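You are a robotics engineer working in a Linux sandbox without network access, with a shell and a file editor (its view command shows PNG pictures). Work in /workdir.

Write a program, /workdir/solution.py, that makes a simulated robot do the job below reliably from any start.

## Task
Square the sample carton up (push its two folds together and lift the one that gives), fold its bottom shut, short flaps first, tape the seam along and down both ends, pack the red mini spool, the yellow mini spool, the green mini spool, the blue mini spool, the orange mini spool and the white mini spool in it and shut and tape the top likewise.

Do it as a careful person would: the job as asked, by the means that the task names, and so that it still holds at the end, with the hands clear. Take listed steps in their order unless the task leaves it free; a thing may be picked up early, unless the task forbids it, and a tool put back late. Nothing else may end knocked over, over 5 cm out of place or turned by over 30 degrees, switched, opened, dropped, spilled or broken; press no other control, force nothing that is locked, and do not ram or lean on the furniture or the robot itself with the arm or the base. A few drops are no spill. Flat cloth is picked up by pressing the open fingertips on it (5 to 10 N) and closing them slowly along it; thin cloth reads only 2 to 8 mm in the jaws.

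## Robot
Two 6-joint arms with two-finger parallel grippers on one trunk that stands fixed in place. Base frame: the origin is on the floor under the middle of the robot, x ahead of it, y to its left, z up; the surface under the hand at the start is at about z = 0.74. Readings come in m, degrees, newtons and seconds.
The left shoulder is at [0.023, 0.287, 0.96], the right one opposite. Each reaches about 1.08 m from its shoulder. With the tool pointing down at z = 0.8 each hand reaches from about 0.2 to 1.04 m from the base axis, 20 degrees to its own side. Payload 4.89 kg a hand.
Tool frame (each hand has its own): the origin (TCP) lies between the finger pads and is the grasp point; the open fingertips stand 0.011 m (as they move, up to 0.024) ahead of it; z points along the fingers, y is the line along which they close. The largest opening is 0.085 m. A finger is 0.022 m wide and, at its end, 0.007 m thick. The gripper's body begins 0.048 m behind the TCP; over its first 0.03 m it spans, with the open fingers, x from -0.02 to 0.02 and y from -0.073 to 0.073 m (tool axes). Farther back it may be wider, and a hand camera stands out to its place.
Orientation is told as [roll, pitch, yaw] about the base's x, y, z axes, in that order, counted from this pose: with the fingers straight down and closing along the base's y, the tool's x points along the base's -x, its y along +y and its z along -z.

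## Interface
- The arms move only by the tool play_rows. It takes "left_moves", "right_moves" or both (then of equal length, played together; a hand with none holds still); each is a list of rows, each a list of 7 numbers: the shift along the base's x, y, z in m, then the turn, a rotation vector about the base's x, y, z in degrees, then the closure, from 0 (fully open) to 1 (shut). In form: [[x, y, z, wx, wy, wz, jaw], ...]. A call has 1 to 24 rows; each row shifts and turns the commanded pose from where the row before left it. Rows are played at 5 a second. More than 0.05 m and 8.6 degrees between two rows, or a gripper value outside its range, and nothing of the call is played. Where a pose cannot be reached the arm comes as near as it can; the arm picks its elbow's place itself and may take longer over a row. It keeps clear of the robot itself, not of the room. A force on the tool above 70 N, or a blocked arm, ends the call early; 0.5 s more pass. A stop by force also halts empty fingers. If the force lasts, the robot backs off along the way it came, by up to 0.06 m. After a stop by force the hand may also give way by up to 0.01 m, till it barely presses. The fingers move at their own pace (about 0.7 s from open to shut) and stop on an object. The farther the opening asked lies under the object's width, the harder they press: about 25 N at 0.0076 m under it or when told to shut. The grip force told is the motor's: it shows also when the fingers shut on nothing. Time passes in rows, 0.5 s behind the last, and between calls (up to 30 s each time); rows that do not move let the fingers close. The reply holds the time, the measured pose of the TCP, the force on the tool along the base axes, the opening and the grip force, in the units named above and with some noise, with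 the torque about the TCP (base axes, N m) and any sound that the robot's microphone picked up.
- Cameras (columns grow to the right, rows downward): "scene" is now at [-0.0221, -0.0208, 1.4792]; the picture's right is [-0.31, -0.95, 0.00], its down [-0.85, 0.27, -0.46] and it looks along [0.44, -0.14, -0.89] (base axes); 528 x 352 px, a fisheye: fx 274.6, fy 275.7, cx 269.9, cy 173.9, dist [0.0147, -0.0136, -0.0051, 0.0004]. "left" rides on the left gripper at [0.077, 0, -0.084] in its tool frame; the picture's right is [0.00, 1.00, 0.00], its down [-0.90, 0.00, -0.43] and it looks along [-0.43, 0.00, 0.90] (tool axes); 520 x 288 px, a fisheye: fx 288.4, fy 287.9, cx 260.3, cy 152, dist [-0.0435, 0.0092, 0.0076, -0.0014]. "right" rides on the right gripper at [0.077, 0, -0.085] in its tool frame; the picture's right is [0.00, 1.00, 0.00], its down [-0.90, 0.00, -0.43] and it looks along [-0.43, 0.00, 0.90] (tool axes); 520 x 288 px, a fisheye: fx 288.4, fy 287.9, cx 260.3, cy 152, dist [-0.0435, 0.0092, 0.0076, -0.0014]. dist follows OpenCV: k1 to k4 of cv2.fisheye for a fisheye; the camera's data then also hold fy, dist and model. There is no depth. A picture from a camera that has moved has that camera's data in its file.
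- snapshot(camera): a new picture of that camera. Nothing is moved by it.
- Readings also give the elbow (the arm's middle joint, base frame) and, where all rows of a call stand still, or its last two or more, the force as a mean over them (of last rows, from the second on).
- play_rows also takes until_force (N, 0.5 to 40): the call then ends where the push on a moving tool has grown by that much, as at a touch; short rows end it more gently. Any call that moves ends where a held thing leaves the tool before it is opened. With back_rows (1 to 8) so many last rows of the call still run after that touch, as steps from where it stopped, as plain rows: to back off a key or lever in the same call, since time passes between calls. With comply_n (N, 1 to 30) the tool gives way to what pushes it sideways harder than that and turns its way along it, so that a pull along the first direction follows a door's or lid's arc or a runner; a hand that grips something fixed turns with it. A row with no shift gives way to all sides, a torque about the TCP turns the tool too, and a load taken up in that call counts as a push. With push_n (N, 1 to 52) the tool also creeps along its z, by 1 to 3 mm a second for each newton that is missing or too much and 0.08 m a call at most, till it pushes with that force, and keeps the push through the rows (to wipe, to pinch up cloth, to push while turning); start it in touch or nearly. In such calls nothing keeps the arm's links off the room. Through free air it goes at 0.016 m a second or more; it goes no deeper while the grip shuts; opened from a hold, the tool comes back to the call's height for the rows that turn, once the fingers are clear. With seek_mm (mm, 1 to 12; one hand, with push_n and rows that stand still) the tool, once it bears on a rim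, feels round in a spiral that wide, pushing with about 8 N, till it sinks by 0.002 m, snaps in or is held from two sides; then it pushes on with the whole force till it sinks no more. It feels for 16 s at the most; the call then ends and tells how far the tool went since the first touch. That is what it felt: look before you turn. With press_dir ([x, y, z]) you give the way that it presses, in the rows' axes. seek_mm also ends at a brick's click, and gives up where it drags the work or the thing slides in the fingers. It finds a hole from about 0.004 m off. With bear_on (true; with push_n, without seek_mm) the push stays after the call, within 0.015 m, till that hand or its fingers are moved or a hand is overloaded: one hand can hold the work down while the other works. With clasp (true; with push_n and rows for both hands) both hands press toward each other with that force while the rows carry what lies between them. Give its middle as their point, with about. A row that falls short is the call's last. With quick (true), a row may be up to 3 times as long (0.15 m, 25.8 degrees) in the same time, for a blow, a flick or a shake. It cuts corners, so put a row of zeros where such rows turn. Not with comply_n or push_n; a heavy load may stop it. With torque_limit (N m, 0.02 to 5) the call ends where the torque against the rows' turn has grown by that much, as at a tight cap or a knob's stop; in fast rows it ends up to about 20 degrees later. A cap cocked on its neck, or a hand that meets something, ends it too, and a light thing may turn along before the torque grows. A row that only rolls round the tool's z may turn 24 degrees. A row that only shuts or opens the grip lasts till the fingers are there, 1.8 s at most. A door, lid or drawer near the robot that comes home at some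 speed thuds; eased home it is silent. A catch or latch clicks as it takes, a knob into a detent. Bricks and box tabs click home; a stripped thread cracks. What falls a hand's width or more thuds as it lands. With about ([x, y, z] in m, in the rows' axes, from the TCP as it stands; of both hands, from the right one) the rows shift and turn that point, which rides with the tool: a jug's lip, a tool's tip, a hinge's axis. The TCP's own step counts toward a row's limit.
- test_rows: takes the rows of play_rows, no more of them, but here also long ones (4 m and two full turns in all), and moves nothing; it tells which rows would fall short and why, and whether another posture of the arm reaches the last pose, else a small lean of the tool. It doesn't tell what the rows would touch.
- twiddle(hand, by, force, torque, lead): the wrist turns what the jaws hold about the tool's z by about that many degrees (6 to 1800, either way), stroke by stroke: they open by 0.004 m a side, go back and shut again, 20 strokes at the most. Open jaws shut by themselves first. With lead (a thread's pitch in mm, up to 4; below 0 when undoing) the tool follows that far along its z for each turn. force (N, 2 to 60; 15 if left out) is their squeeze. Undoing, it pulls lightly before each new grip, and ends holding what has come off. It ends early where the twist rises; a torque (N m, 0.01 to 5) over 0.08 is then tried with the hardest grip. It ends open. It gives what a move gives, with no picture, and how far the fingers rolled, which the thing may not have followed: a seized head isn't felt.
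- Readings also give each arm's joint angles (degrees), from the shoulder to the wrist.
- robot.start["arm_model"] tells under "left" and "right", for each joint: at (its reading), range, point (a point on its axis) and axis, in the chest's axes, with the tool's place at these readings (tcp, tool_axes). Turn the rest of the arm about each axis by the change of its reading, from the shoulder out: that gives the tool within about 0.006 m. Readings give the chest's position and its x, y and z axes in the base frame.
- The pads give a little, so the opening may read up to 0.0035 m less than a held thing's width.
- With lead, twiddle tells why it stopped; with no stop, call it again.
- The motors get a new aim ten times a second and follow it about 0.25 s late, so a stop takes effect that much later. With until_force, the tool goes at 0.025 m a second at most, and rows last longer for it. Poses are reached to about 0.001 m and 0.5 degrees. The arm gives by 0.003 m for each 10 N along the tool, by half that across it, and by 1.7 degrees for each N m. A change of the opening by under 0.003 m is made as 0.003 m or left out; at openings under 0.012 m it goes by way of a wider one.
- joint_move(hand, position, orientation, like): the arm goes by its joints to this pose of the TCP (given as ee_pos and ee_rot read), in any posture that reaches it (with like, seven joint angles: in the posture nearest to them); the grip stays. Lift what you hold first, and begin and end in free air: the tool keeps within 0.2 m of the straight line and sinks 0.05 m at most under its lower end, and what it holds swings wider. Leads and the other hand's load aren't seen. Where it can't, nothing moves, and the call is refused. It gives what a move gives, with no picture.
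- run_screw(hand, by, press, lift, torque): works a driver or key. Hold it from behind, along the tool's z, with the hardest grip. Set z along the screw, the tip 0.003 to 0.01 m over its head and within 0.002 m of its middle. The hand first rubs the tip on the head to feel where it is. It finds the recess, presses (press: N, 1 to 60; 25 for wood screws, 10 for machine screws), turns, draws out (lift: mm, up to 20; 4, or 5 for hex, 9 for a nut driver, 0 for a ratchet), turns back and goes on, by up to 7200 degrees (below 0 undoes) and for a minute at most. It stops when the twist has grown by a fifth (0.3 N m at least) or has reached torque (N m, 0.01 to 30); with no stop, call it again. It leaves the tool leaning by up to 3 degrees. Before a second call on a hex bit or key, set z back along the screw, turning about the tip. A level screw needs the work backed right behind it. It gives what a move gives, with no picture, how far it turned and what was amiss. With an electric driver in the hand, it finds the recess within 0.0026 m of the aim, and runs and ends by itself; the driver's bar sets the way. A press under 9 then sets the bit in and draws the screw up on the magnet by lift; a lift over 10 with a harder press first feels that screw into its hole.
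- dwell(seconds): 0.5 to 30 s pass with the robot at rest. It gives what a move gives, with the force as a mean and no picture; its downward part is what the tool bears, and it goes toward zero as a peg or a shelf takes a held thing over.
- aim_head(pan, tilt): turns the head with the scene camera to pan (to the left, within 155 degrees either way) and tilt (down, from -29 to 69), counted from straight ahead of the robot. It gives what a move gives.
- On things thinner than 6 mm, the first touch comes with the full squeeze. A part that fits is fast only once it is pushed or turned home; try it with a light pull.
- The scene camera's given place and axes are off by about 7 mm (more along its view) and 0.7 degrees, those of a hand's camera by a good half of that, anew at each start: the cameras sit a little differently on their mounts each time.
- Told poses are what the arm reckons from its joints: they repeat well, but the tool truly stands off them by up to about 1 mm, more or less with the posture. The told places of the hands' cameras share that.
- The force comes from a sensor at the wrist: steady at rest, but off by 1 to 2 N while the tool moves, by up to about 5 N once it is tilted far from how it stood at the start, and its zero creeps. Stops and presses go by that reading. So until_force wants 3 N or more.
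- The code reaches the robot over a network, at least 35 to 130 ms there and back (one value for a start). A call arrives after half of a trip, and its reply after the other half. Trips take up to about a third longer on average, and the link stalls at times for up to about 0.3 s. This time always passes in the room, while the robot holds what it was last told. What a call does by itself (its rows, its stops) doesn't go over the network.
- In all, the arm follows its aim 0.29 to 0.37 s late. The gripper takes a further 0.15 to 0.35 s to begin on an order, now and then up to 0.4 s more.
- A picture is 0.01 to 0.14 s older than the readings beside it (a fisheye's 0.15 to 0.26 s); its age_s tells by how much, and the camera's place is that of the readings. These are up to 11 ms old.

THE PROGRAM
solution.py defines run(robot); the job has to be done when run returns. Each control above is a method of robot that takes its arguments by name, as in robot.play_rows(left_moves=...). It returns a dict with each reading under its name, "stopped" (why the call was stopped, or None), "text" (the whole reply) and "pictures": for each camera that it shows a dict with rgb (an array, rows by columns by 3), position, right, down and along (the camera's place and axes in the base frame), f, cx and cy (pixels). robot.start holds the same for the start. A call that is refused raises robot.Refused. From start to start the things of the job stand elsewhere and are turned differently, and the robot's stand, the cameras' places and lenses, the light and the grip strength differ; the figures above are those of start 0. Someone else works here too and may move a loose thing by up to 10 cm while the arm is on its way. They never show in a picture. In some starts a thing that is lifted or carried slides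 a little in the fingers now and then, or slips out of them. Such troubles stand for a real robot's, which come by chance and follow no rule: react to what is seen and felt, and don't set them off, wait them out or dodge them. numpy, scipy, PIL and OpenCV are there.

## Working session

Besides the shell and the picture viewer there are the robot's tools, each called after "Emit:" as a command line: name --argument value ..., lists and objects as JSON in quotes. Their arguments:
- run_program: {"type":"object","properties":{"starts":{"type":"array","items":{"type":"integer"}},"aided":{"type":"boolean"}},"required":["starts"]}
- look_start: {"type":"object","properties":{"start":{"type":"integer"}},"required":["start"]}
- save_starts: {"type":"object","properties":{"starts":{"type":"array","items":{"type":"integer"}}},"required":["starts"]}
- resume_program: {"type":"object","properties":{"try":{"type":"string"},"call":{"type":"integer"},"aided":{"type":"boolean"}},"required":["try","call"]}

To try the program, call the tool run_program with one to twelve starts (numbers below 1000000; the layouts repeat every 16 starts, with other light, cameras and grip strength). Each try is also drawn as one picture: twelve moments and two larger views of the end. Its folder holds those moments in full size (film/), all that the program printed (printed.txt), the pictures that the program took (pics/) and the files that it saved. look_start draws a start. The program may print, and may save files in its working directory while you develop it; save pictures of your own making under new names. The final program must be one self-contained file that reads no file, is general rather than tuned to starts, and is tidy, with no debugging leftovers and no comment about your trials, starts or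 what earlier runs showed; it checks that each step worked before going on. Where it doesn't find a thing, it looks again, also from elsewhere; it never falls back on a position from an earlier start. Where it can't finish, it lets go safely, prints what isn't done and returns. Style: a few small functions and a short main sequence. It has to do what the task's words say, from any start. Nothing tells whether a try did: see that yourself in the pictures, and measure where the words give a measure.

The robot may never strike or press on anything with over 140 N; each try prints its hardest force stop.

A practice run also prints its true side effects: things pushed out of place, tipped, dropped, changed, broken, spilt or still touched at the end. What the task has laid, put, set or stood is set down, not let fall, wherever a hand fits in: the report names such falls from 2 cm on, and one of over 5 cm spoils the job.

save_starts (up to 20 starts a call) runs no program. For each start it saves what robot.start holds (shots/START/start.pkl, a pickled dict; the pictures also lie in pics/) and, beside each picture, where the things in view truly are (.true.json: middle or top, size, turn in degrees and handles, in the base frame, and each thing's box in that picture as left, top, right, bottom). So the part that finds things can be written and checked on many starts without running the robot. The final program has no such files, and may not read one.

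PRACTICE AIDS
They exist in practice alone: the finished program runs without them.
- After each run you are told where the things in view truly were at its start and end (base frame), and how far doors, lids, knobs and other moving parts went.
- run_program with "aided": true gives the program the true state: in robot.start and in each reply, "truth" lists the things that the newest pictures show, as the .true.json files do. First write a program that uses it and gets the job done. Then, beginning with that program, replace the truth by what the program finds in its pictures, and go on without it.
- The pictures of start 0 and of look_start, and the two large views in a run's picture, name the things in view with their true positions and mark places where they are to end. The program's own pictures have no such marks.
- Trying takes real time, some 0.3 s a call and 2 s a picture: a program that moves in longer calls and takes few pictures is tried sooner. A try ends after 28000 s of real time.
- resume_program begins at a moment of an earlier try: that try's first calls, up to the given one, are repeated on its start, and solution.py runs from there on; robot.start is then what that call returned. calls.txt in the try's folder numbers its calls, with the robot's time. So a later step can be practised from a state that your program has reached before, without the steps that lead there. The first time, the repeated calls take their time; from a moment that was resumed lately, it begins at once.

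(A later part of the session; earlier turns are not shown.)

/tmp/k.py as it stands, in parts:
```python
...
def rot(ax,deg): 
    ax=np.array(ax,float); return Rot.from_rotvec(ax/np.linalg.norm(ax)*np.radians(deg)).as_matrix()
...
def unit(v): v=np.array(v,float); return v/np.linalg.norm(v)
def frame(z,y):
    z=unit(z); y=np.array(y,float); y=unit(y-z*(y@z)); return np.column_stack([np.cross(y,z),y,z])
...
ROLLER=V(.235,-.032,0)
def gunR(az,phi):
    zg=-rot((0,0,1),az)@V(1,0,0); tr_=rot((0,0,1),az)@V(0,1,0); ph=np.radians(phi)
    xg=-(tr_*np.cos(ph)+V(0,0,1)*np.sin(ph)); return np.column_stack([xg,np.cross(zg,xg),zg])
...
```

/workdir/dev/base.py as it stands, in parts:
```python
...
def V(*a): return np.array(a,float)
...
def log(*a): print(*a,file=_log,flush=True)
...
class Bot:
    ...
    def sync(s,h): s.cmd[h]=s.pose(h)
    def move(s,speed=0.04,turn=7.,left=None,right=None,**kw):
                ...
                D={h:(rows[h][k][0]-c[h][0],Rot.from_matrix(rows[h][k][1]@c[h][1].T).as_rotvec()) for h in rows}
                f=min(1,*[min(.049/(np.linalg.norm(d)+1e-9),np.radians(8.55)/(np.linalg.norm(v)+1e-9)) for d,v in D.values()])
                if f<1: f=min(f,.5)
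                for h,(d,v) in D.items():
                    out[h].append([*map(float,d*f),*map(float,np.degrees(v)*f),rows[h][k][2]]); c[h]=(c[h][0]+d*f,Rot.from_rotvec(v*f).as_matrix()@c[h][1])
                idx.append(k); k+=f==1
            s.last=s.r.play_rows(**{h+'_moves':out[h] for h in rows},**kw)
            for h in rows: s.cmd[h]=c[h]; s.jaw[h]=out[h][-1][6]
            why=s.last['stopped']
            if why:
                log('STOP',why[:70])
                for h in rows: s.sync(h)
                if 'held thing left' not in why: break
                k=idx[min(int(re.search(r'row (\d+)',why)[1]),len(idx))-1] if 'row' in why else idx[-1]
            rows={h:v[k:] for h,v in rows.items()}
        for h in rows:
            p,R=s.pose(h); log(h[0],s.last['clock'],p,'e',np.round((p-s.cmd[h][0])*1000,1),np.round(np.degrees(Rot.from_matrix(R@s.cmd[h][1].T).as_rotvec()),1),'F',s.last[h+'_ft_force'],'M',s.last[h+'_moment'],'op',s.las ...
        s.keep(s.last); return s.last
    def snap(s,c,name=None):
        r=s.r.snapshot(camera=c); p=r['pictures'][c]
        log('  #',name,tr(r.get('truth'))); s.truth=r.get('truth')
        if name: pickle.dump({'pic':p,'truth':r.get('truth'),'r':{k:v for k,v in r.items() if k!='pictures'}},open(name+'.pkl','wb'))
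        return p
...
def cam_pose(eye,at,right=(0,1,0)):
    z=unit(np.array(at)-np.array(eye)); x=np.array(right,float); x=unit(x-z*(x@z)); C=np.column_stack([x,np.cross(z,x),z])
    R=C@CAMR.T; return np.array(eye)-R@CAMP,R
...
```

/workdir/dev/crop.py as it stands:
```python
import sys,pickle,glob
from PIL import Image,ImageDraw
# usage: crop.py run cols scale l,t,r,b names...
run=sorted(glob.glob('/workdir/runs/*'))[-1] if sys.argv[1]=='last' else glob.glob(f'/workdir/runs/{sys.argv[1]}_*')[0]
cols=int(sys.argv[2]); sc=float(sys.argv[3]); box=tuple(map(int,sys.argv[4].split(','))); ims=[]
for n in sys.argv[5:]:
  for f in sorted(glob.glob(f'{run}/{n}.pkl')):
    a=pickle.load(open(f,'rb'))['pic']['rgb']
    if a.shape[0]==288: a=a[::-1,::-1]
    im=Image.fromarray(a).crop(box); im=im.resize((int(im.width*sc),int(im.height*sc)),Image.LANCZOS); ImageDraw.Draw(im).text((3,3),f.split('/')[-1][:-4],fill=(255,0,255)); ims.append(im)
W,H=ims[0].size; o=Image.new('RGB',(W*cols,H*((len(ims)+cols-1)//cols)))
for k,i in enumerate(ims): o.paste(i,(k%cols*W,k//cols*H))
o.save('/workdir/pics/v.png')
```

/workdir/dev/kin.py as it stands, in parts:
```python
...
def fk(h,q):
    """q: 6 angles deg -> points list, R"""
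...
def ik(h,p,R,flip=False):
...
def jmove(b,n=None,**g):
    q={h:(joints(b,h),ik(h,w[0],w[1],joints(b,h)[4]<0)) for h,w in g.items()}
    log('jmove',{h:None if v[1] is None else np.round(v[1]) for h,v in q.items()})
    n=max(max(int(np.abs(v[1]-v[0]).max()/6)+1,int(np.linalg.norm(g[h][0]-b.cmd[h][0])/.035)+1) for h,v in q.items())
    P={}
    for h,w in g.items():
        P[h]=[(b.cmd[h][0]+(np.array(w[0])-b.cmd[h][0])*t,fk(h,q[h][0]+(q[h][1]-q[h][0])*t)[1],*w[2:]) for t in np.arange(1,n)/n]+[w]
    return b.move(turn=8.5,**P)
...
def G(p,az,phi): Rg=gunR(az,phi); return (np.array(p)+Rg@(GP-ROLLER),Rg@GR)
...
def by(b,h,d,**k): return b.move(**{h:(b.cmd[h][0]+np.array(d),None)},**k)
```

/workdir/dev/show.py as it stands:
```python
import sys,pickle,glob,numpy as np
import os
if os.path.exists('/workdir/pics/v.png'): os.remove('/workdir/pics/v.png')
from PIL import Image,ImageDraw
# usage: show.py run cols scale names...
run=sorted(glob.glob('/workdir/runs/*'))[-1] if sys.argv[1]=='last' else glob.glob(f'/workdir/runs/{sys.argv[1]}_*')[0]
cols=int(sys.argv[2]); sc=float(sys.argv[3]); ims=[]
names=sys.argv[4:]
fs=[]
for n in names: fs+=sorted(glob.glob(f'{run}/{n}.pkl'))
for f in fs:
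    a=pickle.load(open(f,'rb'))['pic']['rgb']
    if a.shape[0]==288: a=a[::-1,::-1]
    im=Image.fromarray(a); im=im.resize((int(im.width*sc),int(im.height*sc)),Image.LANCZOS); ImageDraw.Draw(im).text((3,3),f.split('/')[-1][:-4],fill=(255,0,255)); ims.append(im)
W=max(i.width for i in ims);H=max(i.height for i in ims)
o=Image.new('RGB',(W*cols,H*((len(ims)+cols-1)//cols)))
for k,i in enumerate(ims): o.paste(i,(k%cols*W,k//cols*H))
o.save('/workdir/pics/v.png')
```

```bash
cd /workdir; dev/lg 1 260; python3 dev/show.py last 3 1 a0 a1 a2 a3 a4 a5
```

```text
state from /workdir/runs/023_start8/state.pkl
r 173.6 [.6644 -.3445 1.142] e [-.6 .2 1.2] [1. .2 -.] F [-1.5, -1.2, -6.5] M [.16, -.37, .23] op .0221 
 # a0 Kw=92 lw=88 carton[.587, -.226, .876] y-91.0 t90 pe gun[.668, -.369, 1.098] y-64.0 t95 Kbf=90 lbf=90 rbf=90 fbf=90 ltf=-0
r 175.6 [.6642 -.3444 1.133] e [-.8 .3 4.6] [.9 -. -.1] F [-1.2, -.9, 1.7] M [.11, -.31, .18] op .0221 ['heard: rip']
r 176.8 [.6642 -.3445 1.1328] e [-.8 .2 7.4] [.8 -.5 -.] F [-.7, -1.0, 8.1] M [.06, -.38, .16] op .0221 
r 177.8 [.664 -.3446 1.1326] e [-1. .1 1.2] [.7 -.9 -.1] F [-.2, -1.4, 13.4] M [.03, -.54, .18] op .0221 
r 18.4 [.6635 -.2793 1.1302] e [-1.5 .4 7.8] [.5 -.6 -.2] F [-1.3, -2.4, 7.0] M [-.18, -.55, .16] op .0221 ['heard: rip, rip']
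 # a1 Kw=92 lw=88 carton[.586, -.226, .876] y-91.0 t90 pe gun[.665, -.304, 1.088] y-91.0 t90 Kbf=90 lbf=90 rbf=90 fbf=90 ltf=-0
l 182.0 [.6742 -.0509 .9861] e [-.8 .4 -3.9] [.1 .2 .1] F [-1.0, -1.1, -1.1] M [.07, -.09, .03] op .0851 
jmove {'left': array([14., 57., 35., 65., 48., -124.])}
l 185.0 [.7227 -.0486 .9674] e [-1.2 .9 -3.7] [.3 -.1 -.2] F [-1.4, .0, .7] M [.08, -.14, .06] op .0851 
r 188.8 [.6642 -.168 1.1261] e [-.8 -.5 6.6] [-.3 -.6 -.1] F [-1.0, -2.2, 6.1] M [-.62, -.59, .19] op .0224 ['heard: rip, rip']
 # a2 Kw=92 lw=88 carton[.587, -.226, .876] y-91.0 t90 pe gun[.665, -.2, 1.091] y-91.0 t90 Kbf=90 lbf=90 rbf=90 fbf=90 ltf=-0
r 192.5 [.6646 -.0618 1.1156] e [-.4 -.6 4.5] [-.5 -.2 .1] F [-2.3, -1.6, 3.3] M [-.82, -.49, .18] op .0227 ['heard: rip, rip']
 # a3 Kw=92 lw=88 carton[.587, -.226, .876] y-91.0 t90 pe gun[.665, -.1, 1.087] y-91.0 t89 Kbf=90 lbf=90 fbf=90 Ktf=0 ltf=-0
r 197.5 [.6655 .0057 1.0924] e [.5 .6 1.] [1. . .] F [-2.1, .0, -6.5] M [.1, -.39, .18] op .0221 ['heard: rip']
 # a4 Kw=92 lw=88 carton[.587, -.226, .876] y-91.0 t90 pe gun[.666, -.036, 1.067] y-9.0 t90 Kbf=90 lbf=90 fbf=90 Ktf=0 ltf=-0
r 199.0 [.6655 .0077 1.0876] e [.5 -35.9 76.4] [15.1 .1 .1] F [-2.1, .3, -6.4] M [.08, -.38, .14] op .0221 ['right hand out of reach, approached as far as the arm can: row 3 (row 3: the arm would meet the other arm; short by .004 m and 1.0 degrees)']
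 # a5 Kw=92 lw=88 carton[.587, -.226, .876] y-91.0 t90 pe gun[.666, -.034, 1.064] y-9.0 t90 Kbf=90 lbf=90 fbf=90 Ktf=0 ltf=-0
```

View /workdir/pics/v.png

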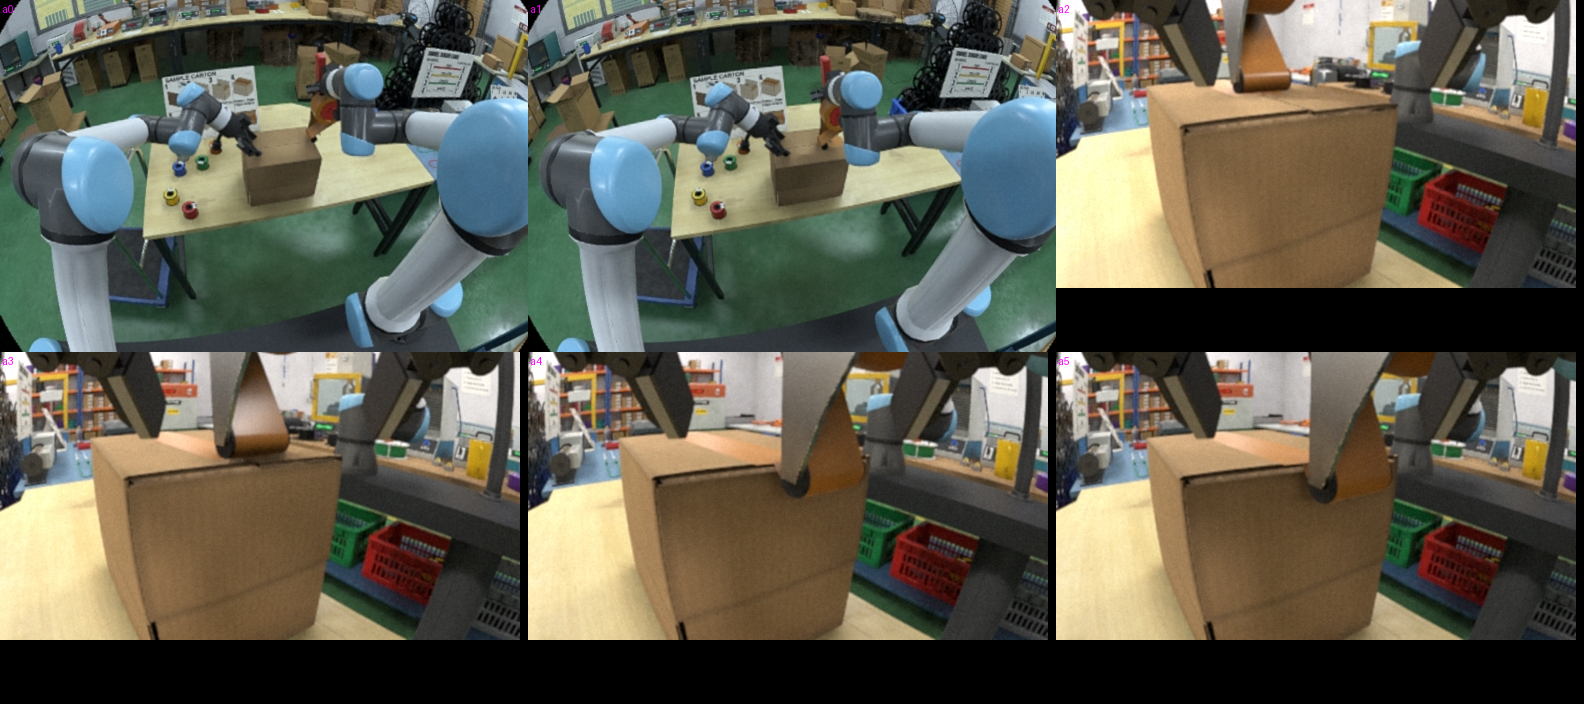

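```bash
cd /workdir
tail -4 runs/024_start8/calls.txt
cat > dev/e10.py <<'E'
def run(robot):
    b=Bot(robot)
    X=.665; T=.9306+.012; Y2=-.106+.012
    by(b,'left',V(.06,.03,0))
    b.move(left=cam_pose((X+.2,.06,.90),(X,-.11,.90),(1,-1,0)))
    b.move(right=G((X,Y2+.006,.875),0,45),speed=.004,turn=3); b.snap('left','a0')
    for i,ph in enumerate((55,65,75)):
        b.move(right=G((X,Y2+.006+.003*i,.875),0,ph),speed=.004,turn=3); b.snap('left','a%d'%(i+1))
    b.move(right=G((X,Y2+.04,.875),0,75),speed=.004,turn=3); b.snap('left','a4')
    b.snap('scene','a5')
E
cat dev/base.py dev/kin.py dev/e10.py > solution.py
```

```text
115 197.5 s play_rows
116 197.6 s snapshot
117 199.0 s play_rows
118 199.1 s snapshot
```

Emit:
resume_program --try "runs/024_start8" --call 117 --aided true

```text
start 8: the program ran to its end; ended at 212 s after 13 calls; force stops 0; side effects: carton gun is still touched; picture: runs/025_start8/film.png
truly, at the start (base frame, m): sample carton middle [0.725, -0.215, 0.742], turned -90.0 degrees; mini spool middle [0.602, 0.102, 0.759], turned 5.0 degrees; sample carton inside top [0.68, -0.215, 0.828], turned -90.0 degrees; mini spool middle [0.677, 0.169, 0.759], turned 82.0 degrees; mini spool middle [0.834, 0.042, 0.759], turned -109.0 degrees; mini spool middle [0.819, 0.137, 0.759], turned 52.0 degrees; mini spool middle [0.919, -0.021, 0.759], turned -143.0 degrees; mini spool middle [0.903, 0.124, 0.759], turned -7.0 degrees; sample carton left bottom flap middle [0.635, -0.18, 0.749], turned to 0.0 degrees (shut 90.0, open 0.0); sample carton front bottom flap middle [0.631, -0.215, 0.742], turned to 0.0 degrees (shut 90.0, open 0.0); sample carton left wall middle [0.725, -0.18, 0.749], turned to 2.0 degrees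 (shut 90.0, open 0.0); sample carton back bottom flap middle [0.631, -0.385, 0.752], turned to 0.0 degrees (shut 90.0, open 0.0); sample carton back wall middle [0.725, -0.385, 0.752], turned to 178.0 degrees (shut 90.0, open 0.0); sample carton left top flap middle [0.815, -0.18, 0.749], turned to 0.0 degrees (shut 90.0, open 0.0); sample carton front top flap middle [0.819, -0.215, 0.742], turned to 0.0 degrees (shut 90.0, open 0.0); sample carton back top flap middle [0.819, -0.385, 0.752], turned to 0.0 degrees (shut 90.0, open 0.0)
truly, at the end (base frame, m): sample carton middle [0.587, -0.226, 0.876], turned -91.0 degrees; mini spool middle [0.602, 0.102, 0.759], turned 5.0 degrees; sample carton inside top [0.673, -0.227, 0.921], turned -91.0 degrees; mini spool middle [0.677, 0.169, 0.759], turned 82.0 degrees; mini spool middle [0.834, 0.042, 0.759], turned -109.0 degrees; mini spool middle [0.819, 0.137, 0.759], turned 52.0 degrees; mini spool middle [0.919, -0.021, 0.759], turned -143.0 degrees; mini spool middle [0.903, 0.124, 0.759], turned -7.0 degrees; red tape gun middle [0.666, -0.072, 1.079], turned -92.0 degrees; sample carton left wall middle [0.675, -0.109, 0.876], turned to 87.8 degrees (shut 90.0, open 0.0); sample carton left bottom flap middle [0.673, -0.152, 0.923], turned to 90.0 degrees (shut 90.0, open 0.0); sample carton back bottom flap middle [0.717, -0.234, 0.927], turned to 90.3 degrees (shut 90.0, open 0.0); sample carton left top flap middle [0.675, -0.109, 0.787], turned to -0.0 degrees (shut 90.0, open 0.0); sample carton front bottom flap middle [0.63, -0.227, 0.927], turned to 90.3 degrees (shut 90.0, open 0.0); sample carton back wall middle [0.76, -0.235, 0.876], turned to 92.2 degrees (shut 90.0, open 0.0); sample carton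 back top flap middle [0.76, -0.235, 0.783], turned to 0.0 degrees (shut 90.0, open 0.0)
truly, parts that move: sample carton left bottom flap turns from 90 (shut) to 0 (open) degrees: 0 at the start, 0 to 90 on the way, 90 at the end; sample carton front bottom flap turns from 90 (shut) to 0 (open) degrees: 0 at the start, 0 to 90.3 on the way, 90.3 at the end; sample carton left wall turns from 90 (shut) to 0 (open) degrees: 2 at the start, 2 to 87.8 on the way, 87.8 at the end; sample carton back bottom flap turns from 90 (shut) to 0 (open) degrees: 0 at the start, 0 to 90.3 on the way, 90.3 at the end; sample carton back wall turns from 90 (shut) to 0 (open) degrees: 178 at the start, 92.2 to 178 on the way, 92.2 at the end; sample carton left top flap turns from 90 (shut) to 0 (open) degrees: 0 at the start, 0 to 0 on the way, -0 at the end; sample carton front top flap turns from 90 (shut) to 0 (open) degrees: 0 at the start, 0 to 0 on the way, 0 at the end; sample carton back top flap turns from 90 (shut) to 0 (open) degrees: 0 at the start, 0 to 0 on the way, 0 at the end
```

```bash
cd /workdir; dev/lg 1 260; python3 dev/show.py last 3 1 a0 a1 a2 a3 a4 a5
```

```text
l 20.0 [.7231 -.0487 .9671] e [-6. -29.9 .1] [. . .] F [-1.3, -.3, 1.1] M [.13, -.17, .04] op .0851 ['left hand out of reach, approached as far as the arm can: row 1 (row 1: the arm would meet the other arm; short by .034 m and .0 degrees)']
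l 201.0 [.7231 -.0488 .9671] e [-58.5 -37.9 34.1] [13.5 -9.7 1.5] F [-1.3, -.1, 1.0] M [.11, -.15, .05] op .0851 ['left hand out of reach, approached as far as the arm can: row 1 (row 1: the arm would meet the other arm; short by .012 m and 7.0 degrees)']
r 202.0 [.6657 .0077 1.0876] e [.7 -11.1 6.6] [5.1 .1 .1] F [-2.1, .6, -6.4] M [.07, -.39, .11] op .0221 ['right hand out of reach, approached as far as the arm can: row 1 (row 1: the arm would meet the other arm; short by .004 m and .0 degrees)']
 # a0 Kw=92 lw=88 carton[.587, -.226, .876] y-91.0 t90 pe gun[.666, -.034, 1.064] y-9.0 t90 Kbf=90 lbf=90 fbf=90 Ktf=0 ltf=-0
r 204.8 [.6651 -.0197 1.1033] e [.1 -1.5 6.] [4.8 .1 .1] F [-2.0, .2, -7.2] M [.06, -.48, .12] op .0221 
 # a1 Kw=92 lw=88 carton[.587, -.226, .876] y-91.0 t90 pe gun[.666, -.057, 1.073] y-9.0 t90 Kbf=90 lbf=90 fbf=90 Ktf=0 ltf=-0
r 207.3 [.6649 -.0464 1.1147] e [-.1 -9.7 6.3] [4.8 .3 .3] F [-1.3, -.1, -6.6] M [.08, -.38, .11] op .0221 
 # a2 Kw=92 lw=88 carton[.587, -.226, .876] y-91.0 t90 pe gun[.666, -.078, 1.078] y-91.0 t89 Kbf=90 lbf=90 fbf=90 Ktf=0 ltf=-0
r 209.9 [.6653 -.0758 1.1203] e [.3 -1.3 6.3] [4.7 .2 .] F [-1.2, -.7, -6.8] M [.11, -.4, .18] op .0221 
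 # a3 Kw=92 lw=88 carton[.587, -.226, .876] y-91.0 t90 pe gun[.666, -.101, 1.079] y-92.0 t90 Kbf=90 lbf=90 fbf=90 Ktf=0 ltf=-0
r 212.2 [.6656 -.0478 1.1206] e [.6 -1.3 6.6] [5. .1 -.] F [-1.0, -.9, -6.7] M [.13, -.39, .19] op .0221 
 # a4 Kw=92 lw=88 carton[.587, -.226, .876] y-91.0 t90 pe gun[.666, -.072, 1.079] y-92.0 t90 Kbf=90 lbf=90 fbf=90 Ktf=0 ltf=-0
 # a5 Kw=92 lw=88 carton[.587, -.226, .876] y-91.0 t90 pe gun[.666, -.072, 1.079] y-92.0 t90 Kbf=90 lbf=90 rbf=90 fbf=90 Ktf=0 ltf=-0
```

View /workdir/pics/v.png

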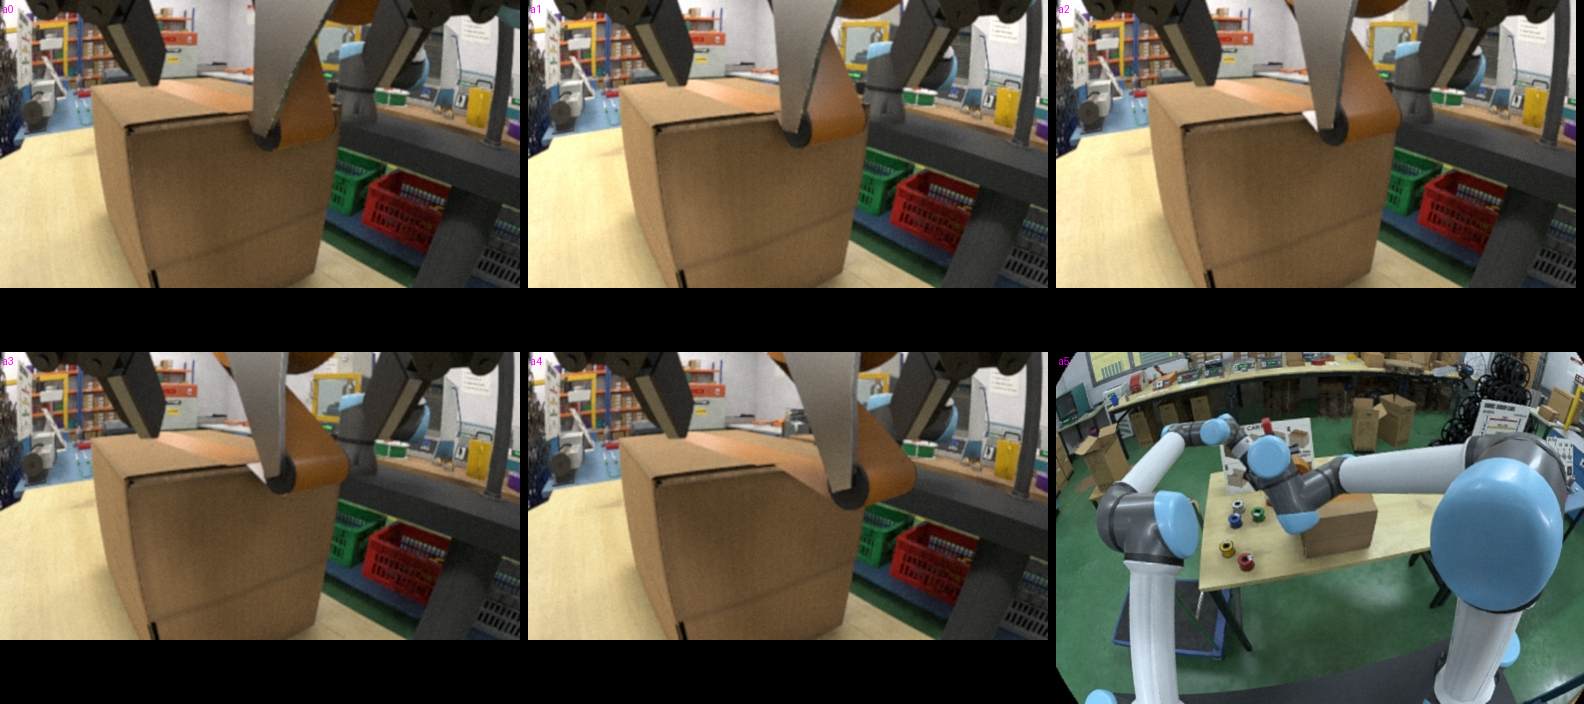

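```bash
cd /workdir; tail -4 runs/025_start8/calls.txt
python3 - <<'E'
s=open('dev/base.py').read()
s=s.replace("why=s.last['stopped']\n","why=s.last['stopped'] or ('short' if 'out of reach' in s.last['text'] else None)\n")
open('dev/base.py','w').write(s)
E
cat > dev/e10.py <<'E'
def run(robot):
    b=Bot(robot); b.sync('left'); b.sync('right')
    X=.665; T=.9306+.012; Y2=-.106+.012
    by(b,'left',V(0,.12,0))
    jmove(b,left=cam_pose((X+.17,.17,.92),(X,-.11,.90),(1,-.6,0)))
    b.move(right=G((X,Y2+.02,.90),0,55),speed=.004,turn=3); b.snap('left','a0')
    b.move(right=G((X,Y2+.003,.88),0,40),speed=.004,turn=3); b.snap('left','a1')
    b.move(right=G((X,Y2+.025,.875),0,45),speed=.004,turn=3); b.snap('left','a2')
    for i,ph in enumerate((65,85)):
        b.move(right=G((X,Y2+.025,.875-.005*i),0,ph),speed=.004,turn=3); b.snap('left','a%d'%(i+3))
    b.move(right=G((X,Y2+.025,.85),0,85),speed=.004,turn=3); b.snap('left','a5')
E
cat dev/base.py dev/kin.py dev/e10.py > solution.py
```

```text
127 210.0 s snapshot
128 212.2 s play_rows
129 212.3 s snapshot
130 212.4 s snapshot
```

Emit:
resume_program --try "runs/025_start8" --call 128 --aided true

```text
start 8: the program ran to its end; ended at 236 s after 14 calls; force stops 0; side effects: carton gun is still touched; picture: runs/026_start8/film.png
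truly, at the start (base frame, m): sample carton middle [0.725, -0.215, 0.742], turned -90.0 degrees; mini spool middle [0.602, 0.102, 0.759], turned 5.0 degrees; sample carton inside top [0.68, -0.215, 0.828], turned -90.0 degrees; mini spool middle [0.677, 0.169, 0.759], turned 82.0 degrees; mini spool middle [0.834, 0.042, 0.759], turned -109.0 degrees; mini spool middle [0.819, 0.137, 0.759], turned 52.0 degrees; mini spool middle [0.919, -0.021, 0.759], turned -143.0 degrees; mini spool middle [0.903, 0.124, 0.759], turned -7.0 degrees; sample carton left bottom flap middle [0.635, -0.18, 0.749], turned to 0.0 degrees (shut 90.0, open 0.0); sample carton front bottom flap middle [0.631, -0.215, 0.742], turned to 0.0 degrees (shut 90.0, open 0.0); sample carton left wall middle [0.725, -0.18, 0.749], turned to 2.0 degrees (shut 90.0, open 0.0); sample carton back bottom flap middle [0.631, -0.385, 0.752], turned to 0.0 degrees (shut 90.0, open 0.0); sample carton back wall middle [0.725, -0.385, 0.752], turned to 178.0 degrees (shut 90.0, open 0.0); sample carton left top flap middle [0.815, -0.18, 0.749], turned to 0.0 degrees (shut 90.0, open 0.0); sample carton front top flap middle [0.819, -0.215, 0.742], turned to 0.0 degrees (shut 90.0, open 0.0); sample carton back top flap middle [0.819, -0.385, 0.752], turned to 0.0 degrees (shut 90.0, open 0.0)
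truly, at the end (base frame, m): sample carton middle [0.586, -0.28, 0.876], turned -89.0 degrees; mini spool middle [0.602, 0.102, 0.759], turned 5.0 degrees; sample carton inside top [0.672, -0.278, 0.921], turned -89.0 degrees; mini spool middle [0.677, 0.169, 0.759], turned 82.0 degrees; mini spool middle [0.834, 0.042, 0.759], turned -109.0 degrees; mini spool middle [0.819, 0.137, 0.759], turned 52.0 degrees; mini spool middle [0.919, -0.021, 0.759], turned -143.0 degrees; mini spool middle [0.903, 0.124, 0.759], turned -7.0 degrees; red tape gun middle [0.665, -0.105, 0.995], turned -89.0 degrees; sample carton left bottom flap middle [0.67, -0.203, 0.923], turned to 90.0 degrees (shut 90.0, open 0.0); sample carton left wall middle [0.67, -0.16, 0.876], turned to 87.8 degrees (shut 90.0, open 0.0); sample carton front bottom flap middle [0.629, -0.279, 0.927], turned to 90.3 degrees (shut 90.0, open 0.0); sample carton back bottom flap middle [0.716, -0.284, 0.927], turned to 90.3 degrees (shut 90.0, open 0.0); sample carton left top flap middle [0.67, -0.16, 0.787], turned to -0.0 degrees (shut 90.0, open 0.0); sample carton back wall middle [0.759, -0.283, 0.876], turned to 92.2 degrees (shut 90.0, open 0.0); sample carton front top flap middle [0.586, -0.28, 0.783], turned to 1.1 degrees (shut 90.0, open 0.0)
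truly, parts that move: sample carton left bottom flap turns from 90 (shut) to 0 (open) degrees: 0 at the start, 0 to 90 on the way, 90 at the end; sample carton front bottom flap turns from 90 (shut) to 0 (open) degrees: 0 at the start, 0 to 90.3 on the way, 90.3 at the end; sample carton left wall turns from 90 (shut) to 0 (open) degrees: 2 at the start, 2 to 87.8 on the way, 87.8 at the end; sample carton back bottom flap turns from 90 (shut) to 0 (open) degrees: 0 at the start, 0 to 90.3 on the way, 90.3 at the end; sample carton back wall turns from 90 (shut) to 0 (open) degrees: 178 at the start, 92.2 to 178 on the way, 92.2 at the end; sample carton left top flap turns from 90 (shut) to 0 (open) degrees: 0 at the start, 0 to 0 on the way, -0 at the end; sample carton front top flap turns from 90 (shut) to 0 (open) degrees: 0 at the start, 0 to 1.2 on the way, 1.1 at the end; sample carton back top flap turns from 90 (shut) to 0 (open) degrees: 0 at the start, 0 to 0 on the way, 0 at the end
```

```bash
cd /workdir; dev/lg 1 260; python3 dev/crop.py last 3 1.6 100,20,420,260 a0 a1 a2 a3 a4 a5
```

```text
l 213.6 [.7227 .0713 .9673] e [-.4 .1 .3] [-.1 . .1] F [-.8, -.1, .9] M [.11, -.09, .01] op .0851 
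jmove {'left': array([2., 6., 36., 55., 4., -139.])}
l 215.0 [.7773 .0749 .9461] e [. . -.2] [.2 .1 .2] F [-1.5, -.5, -.1] M [.06, -.04, .06] op .0851 
r 219.8 [.6653 .0057 1.0693] e [.3 .9 1.] [.3 .1 -.1] F [-2.1, -.2, -6.8] M [.1, -.45, .17] op .0221 
 # a0 Kw=92 lw=88 carton[.587, -.226, .876] y-91.0 t90 pe gun[.666, -.034, 1.042] y-91.0 t90 Kbf=90 lbf=90 fbf=90 Ktf=0 ltf=-0
r 223.3 [.6651 .0289 1.0233] e [.1 .3 1.2] [.3 -.1 -.] F [-2.3, .4, -6.9] M [.06, -.43, .15] op .0221 
 # a1 Kw=92 lw=88 carton[.587, -.226, .876] y-91.0 t90 pe gun[.666, -.016, 1.007] y-9.0 t90 Kbf=90 lbf=90 fbf=90 Ktf=0 ltf=-0
STOP short
r 224.9 [.6658 .0336 1.0264] e [. . .] [. . .] F [-2.5, .1, -7.0] M [.07, -.47, .19] op .0221 ['right hand out of reach, approached as far as the arm can: row 3 (row 3: the arm would meet the other arm; short by .003 m and 2.0 degrees)']
 # a2 Kw=92 lw=88 carton[.587, -.226, .876] y-91.0 t90 pe gun[.667, -.011, 1.008] y-9.0 t90 Kbf=90 lbf=90 fbf=90 Ktf=0 ltf=-0
r 229.0 [.665 -.0205 1.0535] e [. .2 -.9] [. .2 .1] F [-1.5, .0, -7.1] M [.06, -.45, .11] op .0221 
 # a3 Kw=92 lw=88 carton[.587, -.226, .876] y-91.0 t90 pe gun[.666, -.055, 1.02] y-91.0 t90 Kbf=90 lbf=90 fbf=90 ltf=-0 ftf=1
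r 233.3 [.6651 -.0853 1.0533] e [.1 -.4 -1.8] [-. -.2 .1] F [-.7, -.2, -6.7] M [.16, -.34, .17] op .0221 ['heard: snap']
 # a4 Kw=92 lw=88 carton[.586, -.266, .876] y-89.0 t90 pe gun[.666, -.106, 1.01] y-92.0 t90 Kbf=90 lbf=90 fbf=90 ltf=-0 ftf=1
r 235.5 [.6643 -.0836 1.0388] e [-.7 1.3 3.7] [-.4 -.7 .3] F [-.5, 3.7, 4.1] M [-.13, -.45, .31] op .0221 
 # a5 Kw=92 lw=88 carton[.586, -.28, .876] y-89.0 t90 pe gun[.665, -.105, .995] y-89.0 t90 Kbf=90 lbf=90 fbf=90 ltf=-0 ftf=1
```

View /workdir/pics/v.png

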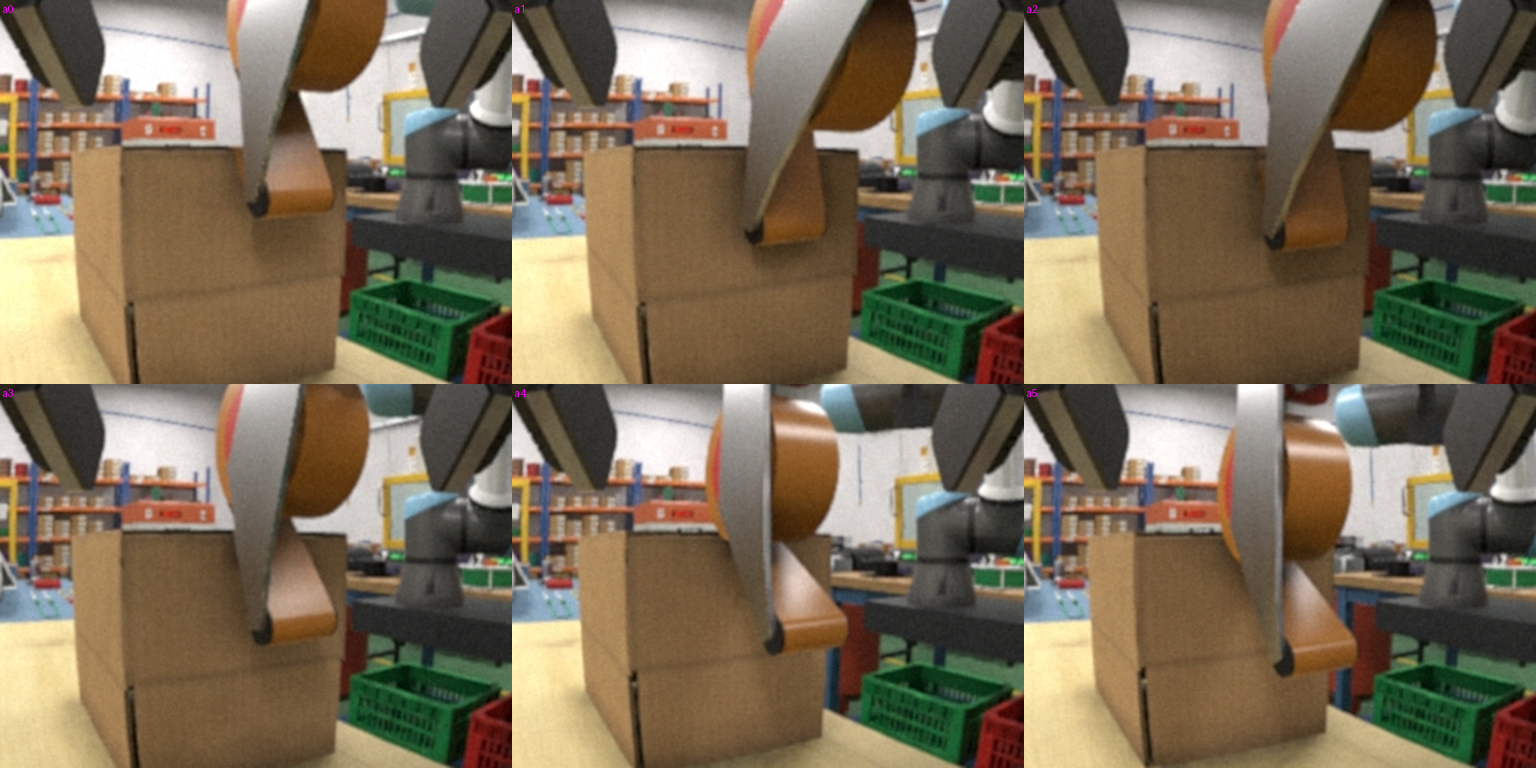

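```bash
cd /workdir
tail -3 runs/026_start8/calls.txt
cat > dev/e10.py <<'E'
def run(robot):
    b=Bot(robot); b.sync('left'); b.sync('right')
    by(b,'right',V(0,.02,.14)); by(b,'right',V(0,-.35,.02))
    b.snap('left','a0')
    jmove(b,left=cam_pose((.80,-.03,.97),(.665,-.155,.90),(1,-1,0))); b.snap('left','a1')
    jmove(b,left=cam_pose((.66,-.12,1.1),(.665,-.155,.90),(1,0,0))); b.snap('left','a2')
    jmove(b,left=cam_pose((.66,.0,1.0),(.665,-.155,.90),(1,0,0))); b.snap('left','a3')
    b.snap('scene','a4'); log(b.truth)
E
cat dev/base.py dev/kin.py dev/e10.py > solution.py
```

```text
140 233.5 s snapshot
141 235.5 s play_rows
142 235.6 s snapshot
```

Emit:
resume_program --try "runs/026_start8" --call 141 --aided true

```text
start 8: the program crashed; ended at 242 s after 5 calls; force stops 0; side effects: carton gun is still touched; picture: runs/027_start8/film.png
truly, at the start (base frame, m): sample carton middle [0.725, -0.215, 0.742], turned -90.0 degrees; mini spool middle [0.602, 0.102, 0.759], turned 5.0 degrees; sample carton inside top [0.68, -0.215, 0.828], turned -90.0 degrees; mini spool middle [0.677, 0.169, 0.759], turned 82.0 degrees; mini spool middle [0.834, 0.042, 0.759], turned -109.0 degrees; mini spool middle [0.819, 0.137, 0.759], turned 52.0 degrees; mini spool middle [0.919, -0.021, 0.759], turned -143.0 degrees; mini spool middle [0.903, 0.124, 0.759], turned -7.0 degrees; sample carton left bottom flap middle [0.635, -0.18, 0.749], turned to 0.0 degrees (shut 90.0, open 0.0); sample carton front bottom flap middle [0.631, -0.215, 0.742], turned to 0.0 degrees (shut 90.0, open 0.0); sample carton left wall middle [0.725, -0.18, 0.749], turned to 2.0 degrees (shut 90.0, open 0.0); sample carton back bottom flap middle [0.631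, -0.385, 0.752], turned to 0.0 degrees (shut 90.0, open 0.0); sample carton back wall middle [0.725, -0.385, 0.752], turned to 178.0 degrees (shut 90.0, open 0.0); sample carton left top flap middle [0.815, -0.18, 0.749], turned to 0.0 degrees (shut 90.0, open 0.0); sample carton front top flap middle [0.819, -0.215, 0.742], turned to 0.0 degrees (shut 90.0, open 0.0); sample carton back top flap middle [0.819, -0.385, 0.752], turned to 0.0 degrees (shut 90.0, open 0.0)
truly, at the end (base frame, m): sample carton middle [0.585, -0.281, 0.876], turned -89.0 degrees; mini spool middle [0.602, 0.102, 0.759], turned 5.0 degrees; sample carton inside top [0.672, -0.28, 0.921], turned -89.0 degrees; mini spool middle [0.677, 0.169, 0.759], turned 82.0 degrees; mini spool middle [0.834, 0.042, 0.759], turned -109.0 degrees; mini spool middle [0.819, 0.137, 0.759], turned 52.0 degrees; mini spool middle [0.919, -0.021, 0.759], turned -143.0 degrees; mini spool middle [0.903, 0.124, 0.759], turned -7.0 degrees; red tape gun middle [0.666, -0.436, 1.15], turned -97.0 degrees; sample carton left wall middle [0.67, -0.161, 0.876], turned to 87.8 degrees (shut 90.0, open 0.0); sample carton left bottom flap middle [0.669, -0.204, 0.923], turned to 90.0 degrees (shut 90.0, open 0.0); sample carton back bottom flap middle [0.716, -0.285, 0.927], turned to 90.3 degrees (shut 90.0, open 0.0); sample carton left top flap middle [0.67, -0.161, 0.787], turned to -0.0 degrees (shut 90.0, open 0.0); sample carton front bottom flap middle [0.629, -0.28, 0.927], turned to 90.3 degrees (shut 90.0, open 0.0); sample carton back wall middle [0.759, -0.284, 0.876], turned to 92.2 degrees (shut 90.0, open 0.0); sample carton back top flap middle [0.759, -0.284, 0.783], turned to 0.1 degrees (shut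 90.0, open 0.0)
truly, parts that move: sample carton left bottom flap turns from 90 (shut) to 0 (open) degrees: 0 at the start, 0 to 90 on the way, 90 at the end; sample carton front bottom flap turns from 90 (shut) to 0 (open) degrees: 0 at the start, 0 to 90.3 on the way, 90.3 at the end; sample carton left wall turns from 90 (shut) to 0 (open) degrees: 2 at the start, 2 to 87.8 on the way, 87.8 at the end; sample carton back bottom flap turns from 90 (shut) to 0 (open) degrees: 0 at the start, 0 to 90.3 on the way, 90.3 at the end; sample carton back wall turns from 90 (shut) to 0 (open) degrees: 178 at the start, 92.2 to 178 on the way, 92.2 at the end; sample carton left top flap turns from 90 (shut) to 0 (open) degrees: 0 at the start, 0 to 0 on the way, -0 at the end; sample carton front top flap turns from 90 (shut) to 0 (open) degrees: 0 at the start, 0 to 1.2 on the way, 1.1 at the end; sample carton back top flap turns from 90 (shut) to 0 (open) degrees: 0 at the start, 0 to 0.1 on the way, 0.1 at the end
Traceback (most recent call last):
  File "solution.py", line 162, in run
    jmove(b,left=cam_pose((.66,-.12,1.1),(.665,-.155,.90),(1,0,0))); b.snap('left','a2')
    ~~~~~^^^^^^^^^^^^^^^^^^^^^^^^^^^^^^^^^^^^^^^^^^^^^^^^^^^^^^^^^^
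  File "solution.py", line 126, in jmove
    n=max(max(int(np.abs(v[1]-v[0]).max()/6)+1,int(np.linalg.norm(g[h][0]-b.cmd[h][0])/.035)+1) for h,v in q.items())
  File "solution.py", line 126, in <genexpr>
    n=max(max(int(np.abs(v[1]-v[0]).max()/6)+1,int(np.linalg.norm(g[h][0]-b.cmd[h][0])/.035)+1) for h,v in q.items())
                         ~~~~^~~~~
TypeError: unsupported operand type(s) for -: 'NoneType' and 'float'
```

```bash
cd /workdir; dev/lg 1 200; python3 dev/show.py last 2 1.5 a0 a1 a2 a3
```

```text
state from /workdir/runs/026_start8/state.pkl
r 237.1 [.6653 -.0652 1.1737] e [.9 -1.4 -4.9] [.4 .6 -.1] F [-1.1, -1.0, -7.0] M [.13, -.42, .22] op .0221 
r 239.7 [.6652 -.4152 1.1931] e [.8 -1.4 -5.5] [.3 .7 -.4] F [-1.1, -.5, -6.7] M [.07, -.38, .15] op .0221 
 # a0 Kw=92 lw=88 rw=88 carton[.585, -.281, .876] y-89.0 t90 pe gun[.666, -.437, 1.15] y-97.0 t89 Kbf=90 lbf=90 fbf=90 ltf=-0
jmove {'left': array([19., 69., 12., 56., 53., -126.])}
l 241.8 [.7172 -.108 .9618] e [.6 -.2 -.2] [.2 . -.] F [-.9, .3, 1.2] M [.06, -.12, .04] op .0851 
 # a1 Kw=92 lw=88 carton[.585, -.281, .876] y-89.0 t90 pe gun[.666, -.436, 1.15] y-97.0 t89 Kbf=90 lbf=90 fbf=90 Ktf=0 ltf=-0
jmove {'left': None}
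```

View /workdir/pics/v.png

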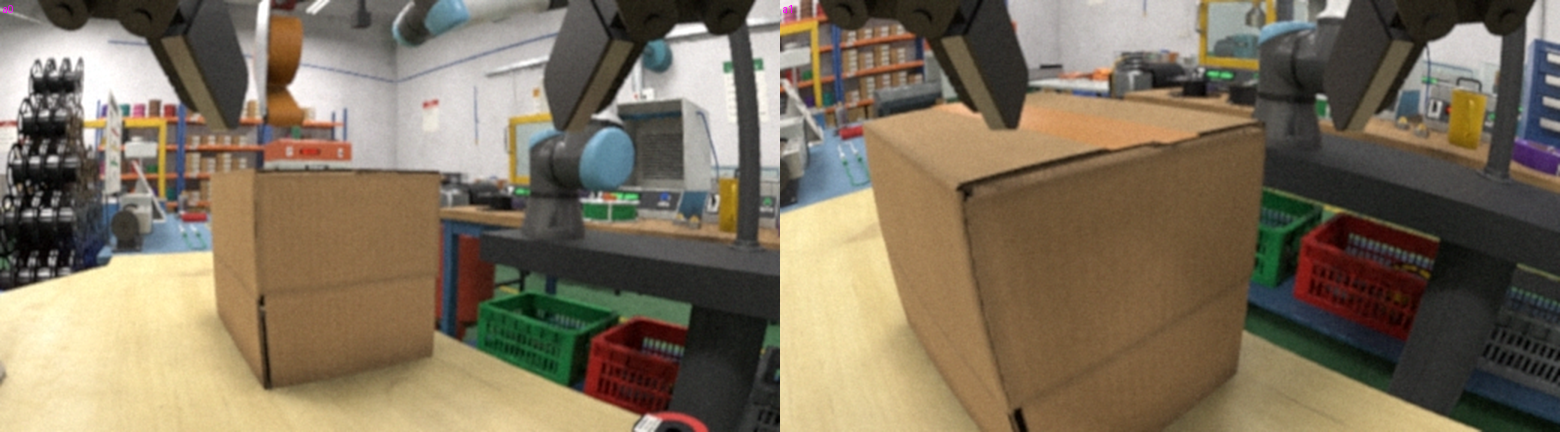

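```bash
cd /workdir
cat dev/base.py dev/kin.py > /tmp/k.py; cat >> /tmp/k.py <<'E'
def segs(h,q):
    P,R=fk(h,q); a=unit(P[5]-P[4]); b=unit(P[6]-P[5]); z=R[:,2]
    return dict(upper=(P[1],P[2],.055),elbow=(P[2]+a*.02,P[3]-a*.01,.06),fore=(P[3],P[4],.042),w1=(P[4]-a*.02,P[5],.042),w2=(P[5]-b*.02,P[6],.042),w3=(P[6]-z*.02,P[8]-z*.11,.045),cam=(P[8]+R@V(.077,0,-.085),P[8]+R@V(.04,0,-.13),.02),link=(P[8]+R@V(0,.05,-.065),P[8]+R@V(0,-.05,-.065),.022))
def sd(s,t):
    k=np.linspace(0,1,15)[:,None]; A=s[0]+(s[1]-s[0])*k; B=t[0]+(t[1]-t[0])*k
    return np.linalg.norm(A[:,None]-B[None],axis=2).min()-s[2]-t[2]
def gap(A,B): return min((round(sd(a,b),3),i,j) for i,a in A.items() for j,b in B.items())
E
cd /tmp; python3 - <<'E'
from k import *
import k
for f in('025_start8/a0','026_start8/a2'):
    pass
print(gap(segs('left',ik('left',V(.7231,-.0487,.9671),cam_pose((.795,.04,.97),(.665,-.12,.91),(1,-.6,0))[1])),segs('right',ik('right',V(.6655,.0077,1.0876),G((0,0,0),0,50)[1]))))
print(gap(segs('left',ik('left',*cam_pose((.835,.17,.92),(.665,-.11,.90),(1,-.6,0)))),segs('right',ik('right',V(.6658,.0336,1.0264),G((0,0,0),0,42)[1]))))
def Gb(p,az,phi,beta):
    B=np.radians(beta); Rg=gunR(az,phi); return (p+Rg@(V(.046,0,0)-ROLLER),Rg@frame((np.sin(B),0,-np.cos(B)),(0,-1,0))),Rg
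for beta in(30,48):
 for c in(V(.68,-.225,0),V(.75,-.15,0)):
  for az in(30,45,60):
    Uu=rot(Z,az)@U; Ww=rot(Z,az)@W; out=[]
    for top in(.9306,.849):
        qs=[ik('right',*Gb(c-Uu*.15+Z*(top-.06),az,105,beta)[0]),ik('right',*Gb(c-Uu*.13+Z*(top+.012),az,95,beta)[0])]
        g=[]
        RL=rot(Z,-5)@rot(W,-45)@frame(-Z,W); ql=ik('left',c+Ww*.06+Z*(top+.012),RL)
        for u,dz,ph in((0,.012,65),(.124,.012,50),(.136,0,30),(.136,-.06,30)):
            p=c+Uu*u+Z*(top+dz); w,Rg=Gb(p,az,ph,beta); q=ik('right',*w); S=segs('right',q)
            S['handle']=(p+Rg@(V(-.06,0,0)-ROLLER),p+Rg@(V(.07,0,0)-ROLLER),.02); S['gun']=(p,p+Rg@(V(.1,.03,0)-ROLLER),.03)
            g.append(gap(segs('left',ql),S))
        out.append((None if any(x is None for x in qs) else int(min(x[2] for x in qs)),min(g)))
    print(beta,c[:2],az,[(a,float(b[0]),b[1],b[2]) for a,b in out],np.round(q),np.round(qs[0]) if qs[0] is not None else None,int(ql[2]))
E
```

```text
(np.float64(0.009), 'elbow', 'w3')
(np.float64(0.028), 'elbow', 'w3')
30 [ 0.68  -0.225] 30 [(102, 0.022, 'w2', 'gun'), (105, 0.022, 'w2', 'gun')] [ 44.  47. 114. 232. 129. -51.] [-27.  33. 106. 176.  37. -29.] 58
30 [ 0.68  -0.225] 45 [(88, 0.04, 'link', 'gun'), (91, 0.04, 'link', 'gun')] [ 38.  44. 131. 250. 109. -58.] [-23.  38.  91. 152.  31. -47.] 62
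30 [ 0.68  -0.225] 60 [(70, 0.048, 'link', 'gun'), (74, 0.048, 'link', 'gun')] [ 20.  46. 148. 269.  77. -67.] [-19.  44.  75. 123.  29. -68.] 66
30 [ 0.75 -0.15] 30 [(91, 0.009, 'elbow', 'w3'), (93, 0.015, 'w2', 'gun')] [ 45.  53.  95. 220. 130. -51.] [-17.  41.  94. 180.  43. -18.] 51
30 [ 0.75 -0.15] 45 [(74, 0.04, 'link', 'gun'), (77, 0.04, 'link', 'gun')] [ 40.  47. 115. 237. 111. -58.] [-16.  47.  78. 158.  35. -34.] 56
30 [ 0.75 -0.15] 60 [(54, 0.048, 'link', 'gun'), (59, 0.048, 'link', 'gun')] [ 28.  44. 131. 251.  85. -65.] [-12.  54.  59. 129.  30. -55.] 60
48 [ 0.68  -0.225] 30 [(91, -0.018, 'elbow', 'w3'), (97, 0.022, 'elbow', 'w3')] [ 48.  43. 108. 201. 145. -34.] [-24.  28.  97. 144.  49. -41.] 58
48 [ 0.68  -0.225] 45 [(75, 0.04, 'link', 'gun'), (81, 0.04, 'link', 'gun')] [ 46.  39. 126. 226. 131. -49.] [-20.  36.  81. 126.  47. -56.] 62
48 [ 0.68  -0.225] 60 [(56, 0.048, 'link', 'gun'), (63, 0.048, 'link', 'gun')] [ 35.  37. 144. 248. 107. -62.] [-16.  45.  63. 106.  46. -71.] 66
48 [ 0.75 -0.15] 30 [(80, -0.056, 'elbow', 'w3'), (85, -0.009, 'elbow', 'w3')] [ 48.  51.  90. 190. 145. -34.] [-15.  37.  85. 147.  52. -31.] 51
48 [ 0.75 -0.15] 45 [(61, 0.039, 'elbow', 'w3'), (67, 0.04, 'link', 'gun')] [ 46.  44. 110. 214. 131. -49.] [-13.  45.  67. 127.  48. -46.] 56
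48 [ 0.75 -0.15] 60 [(34, 0.048, 'link', 'gun'), (44, 0.048, 'link', 'gun')] [ 38.  39. 128. 233. 110. -60.] [-10.  56.  44. 104.  46. -62.] 60
```

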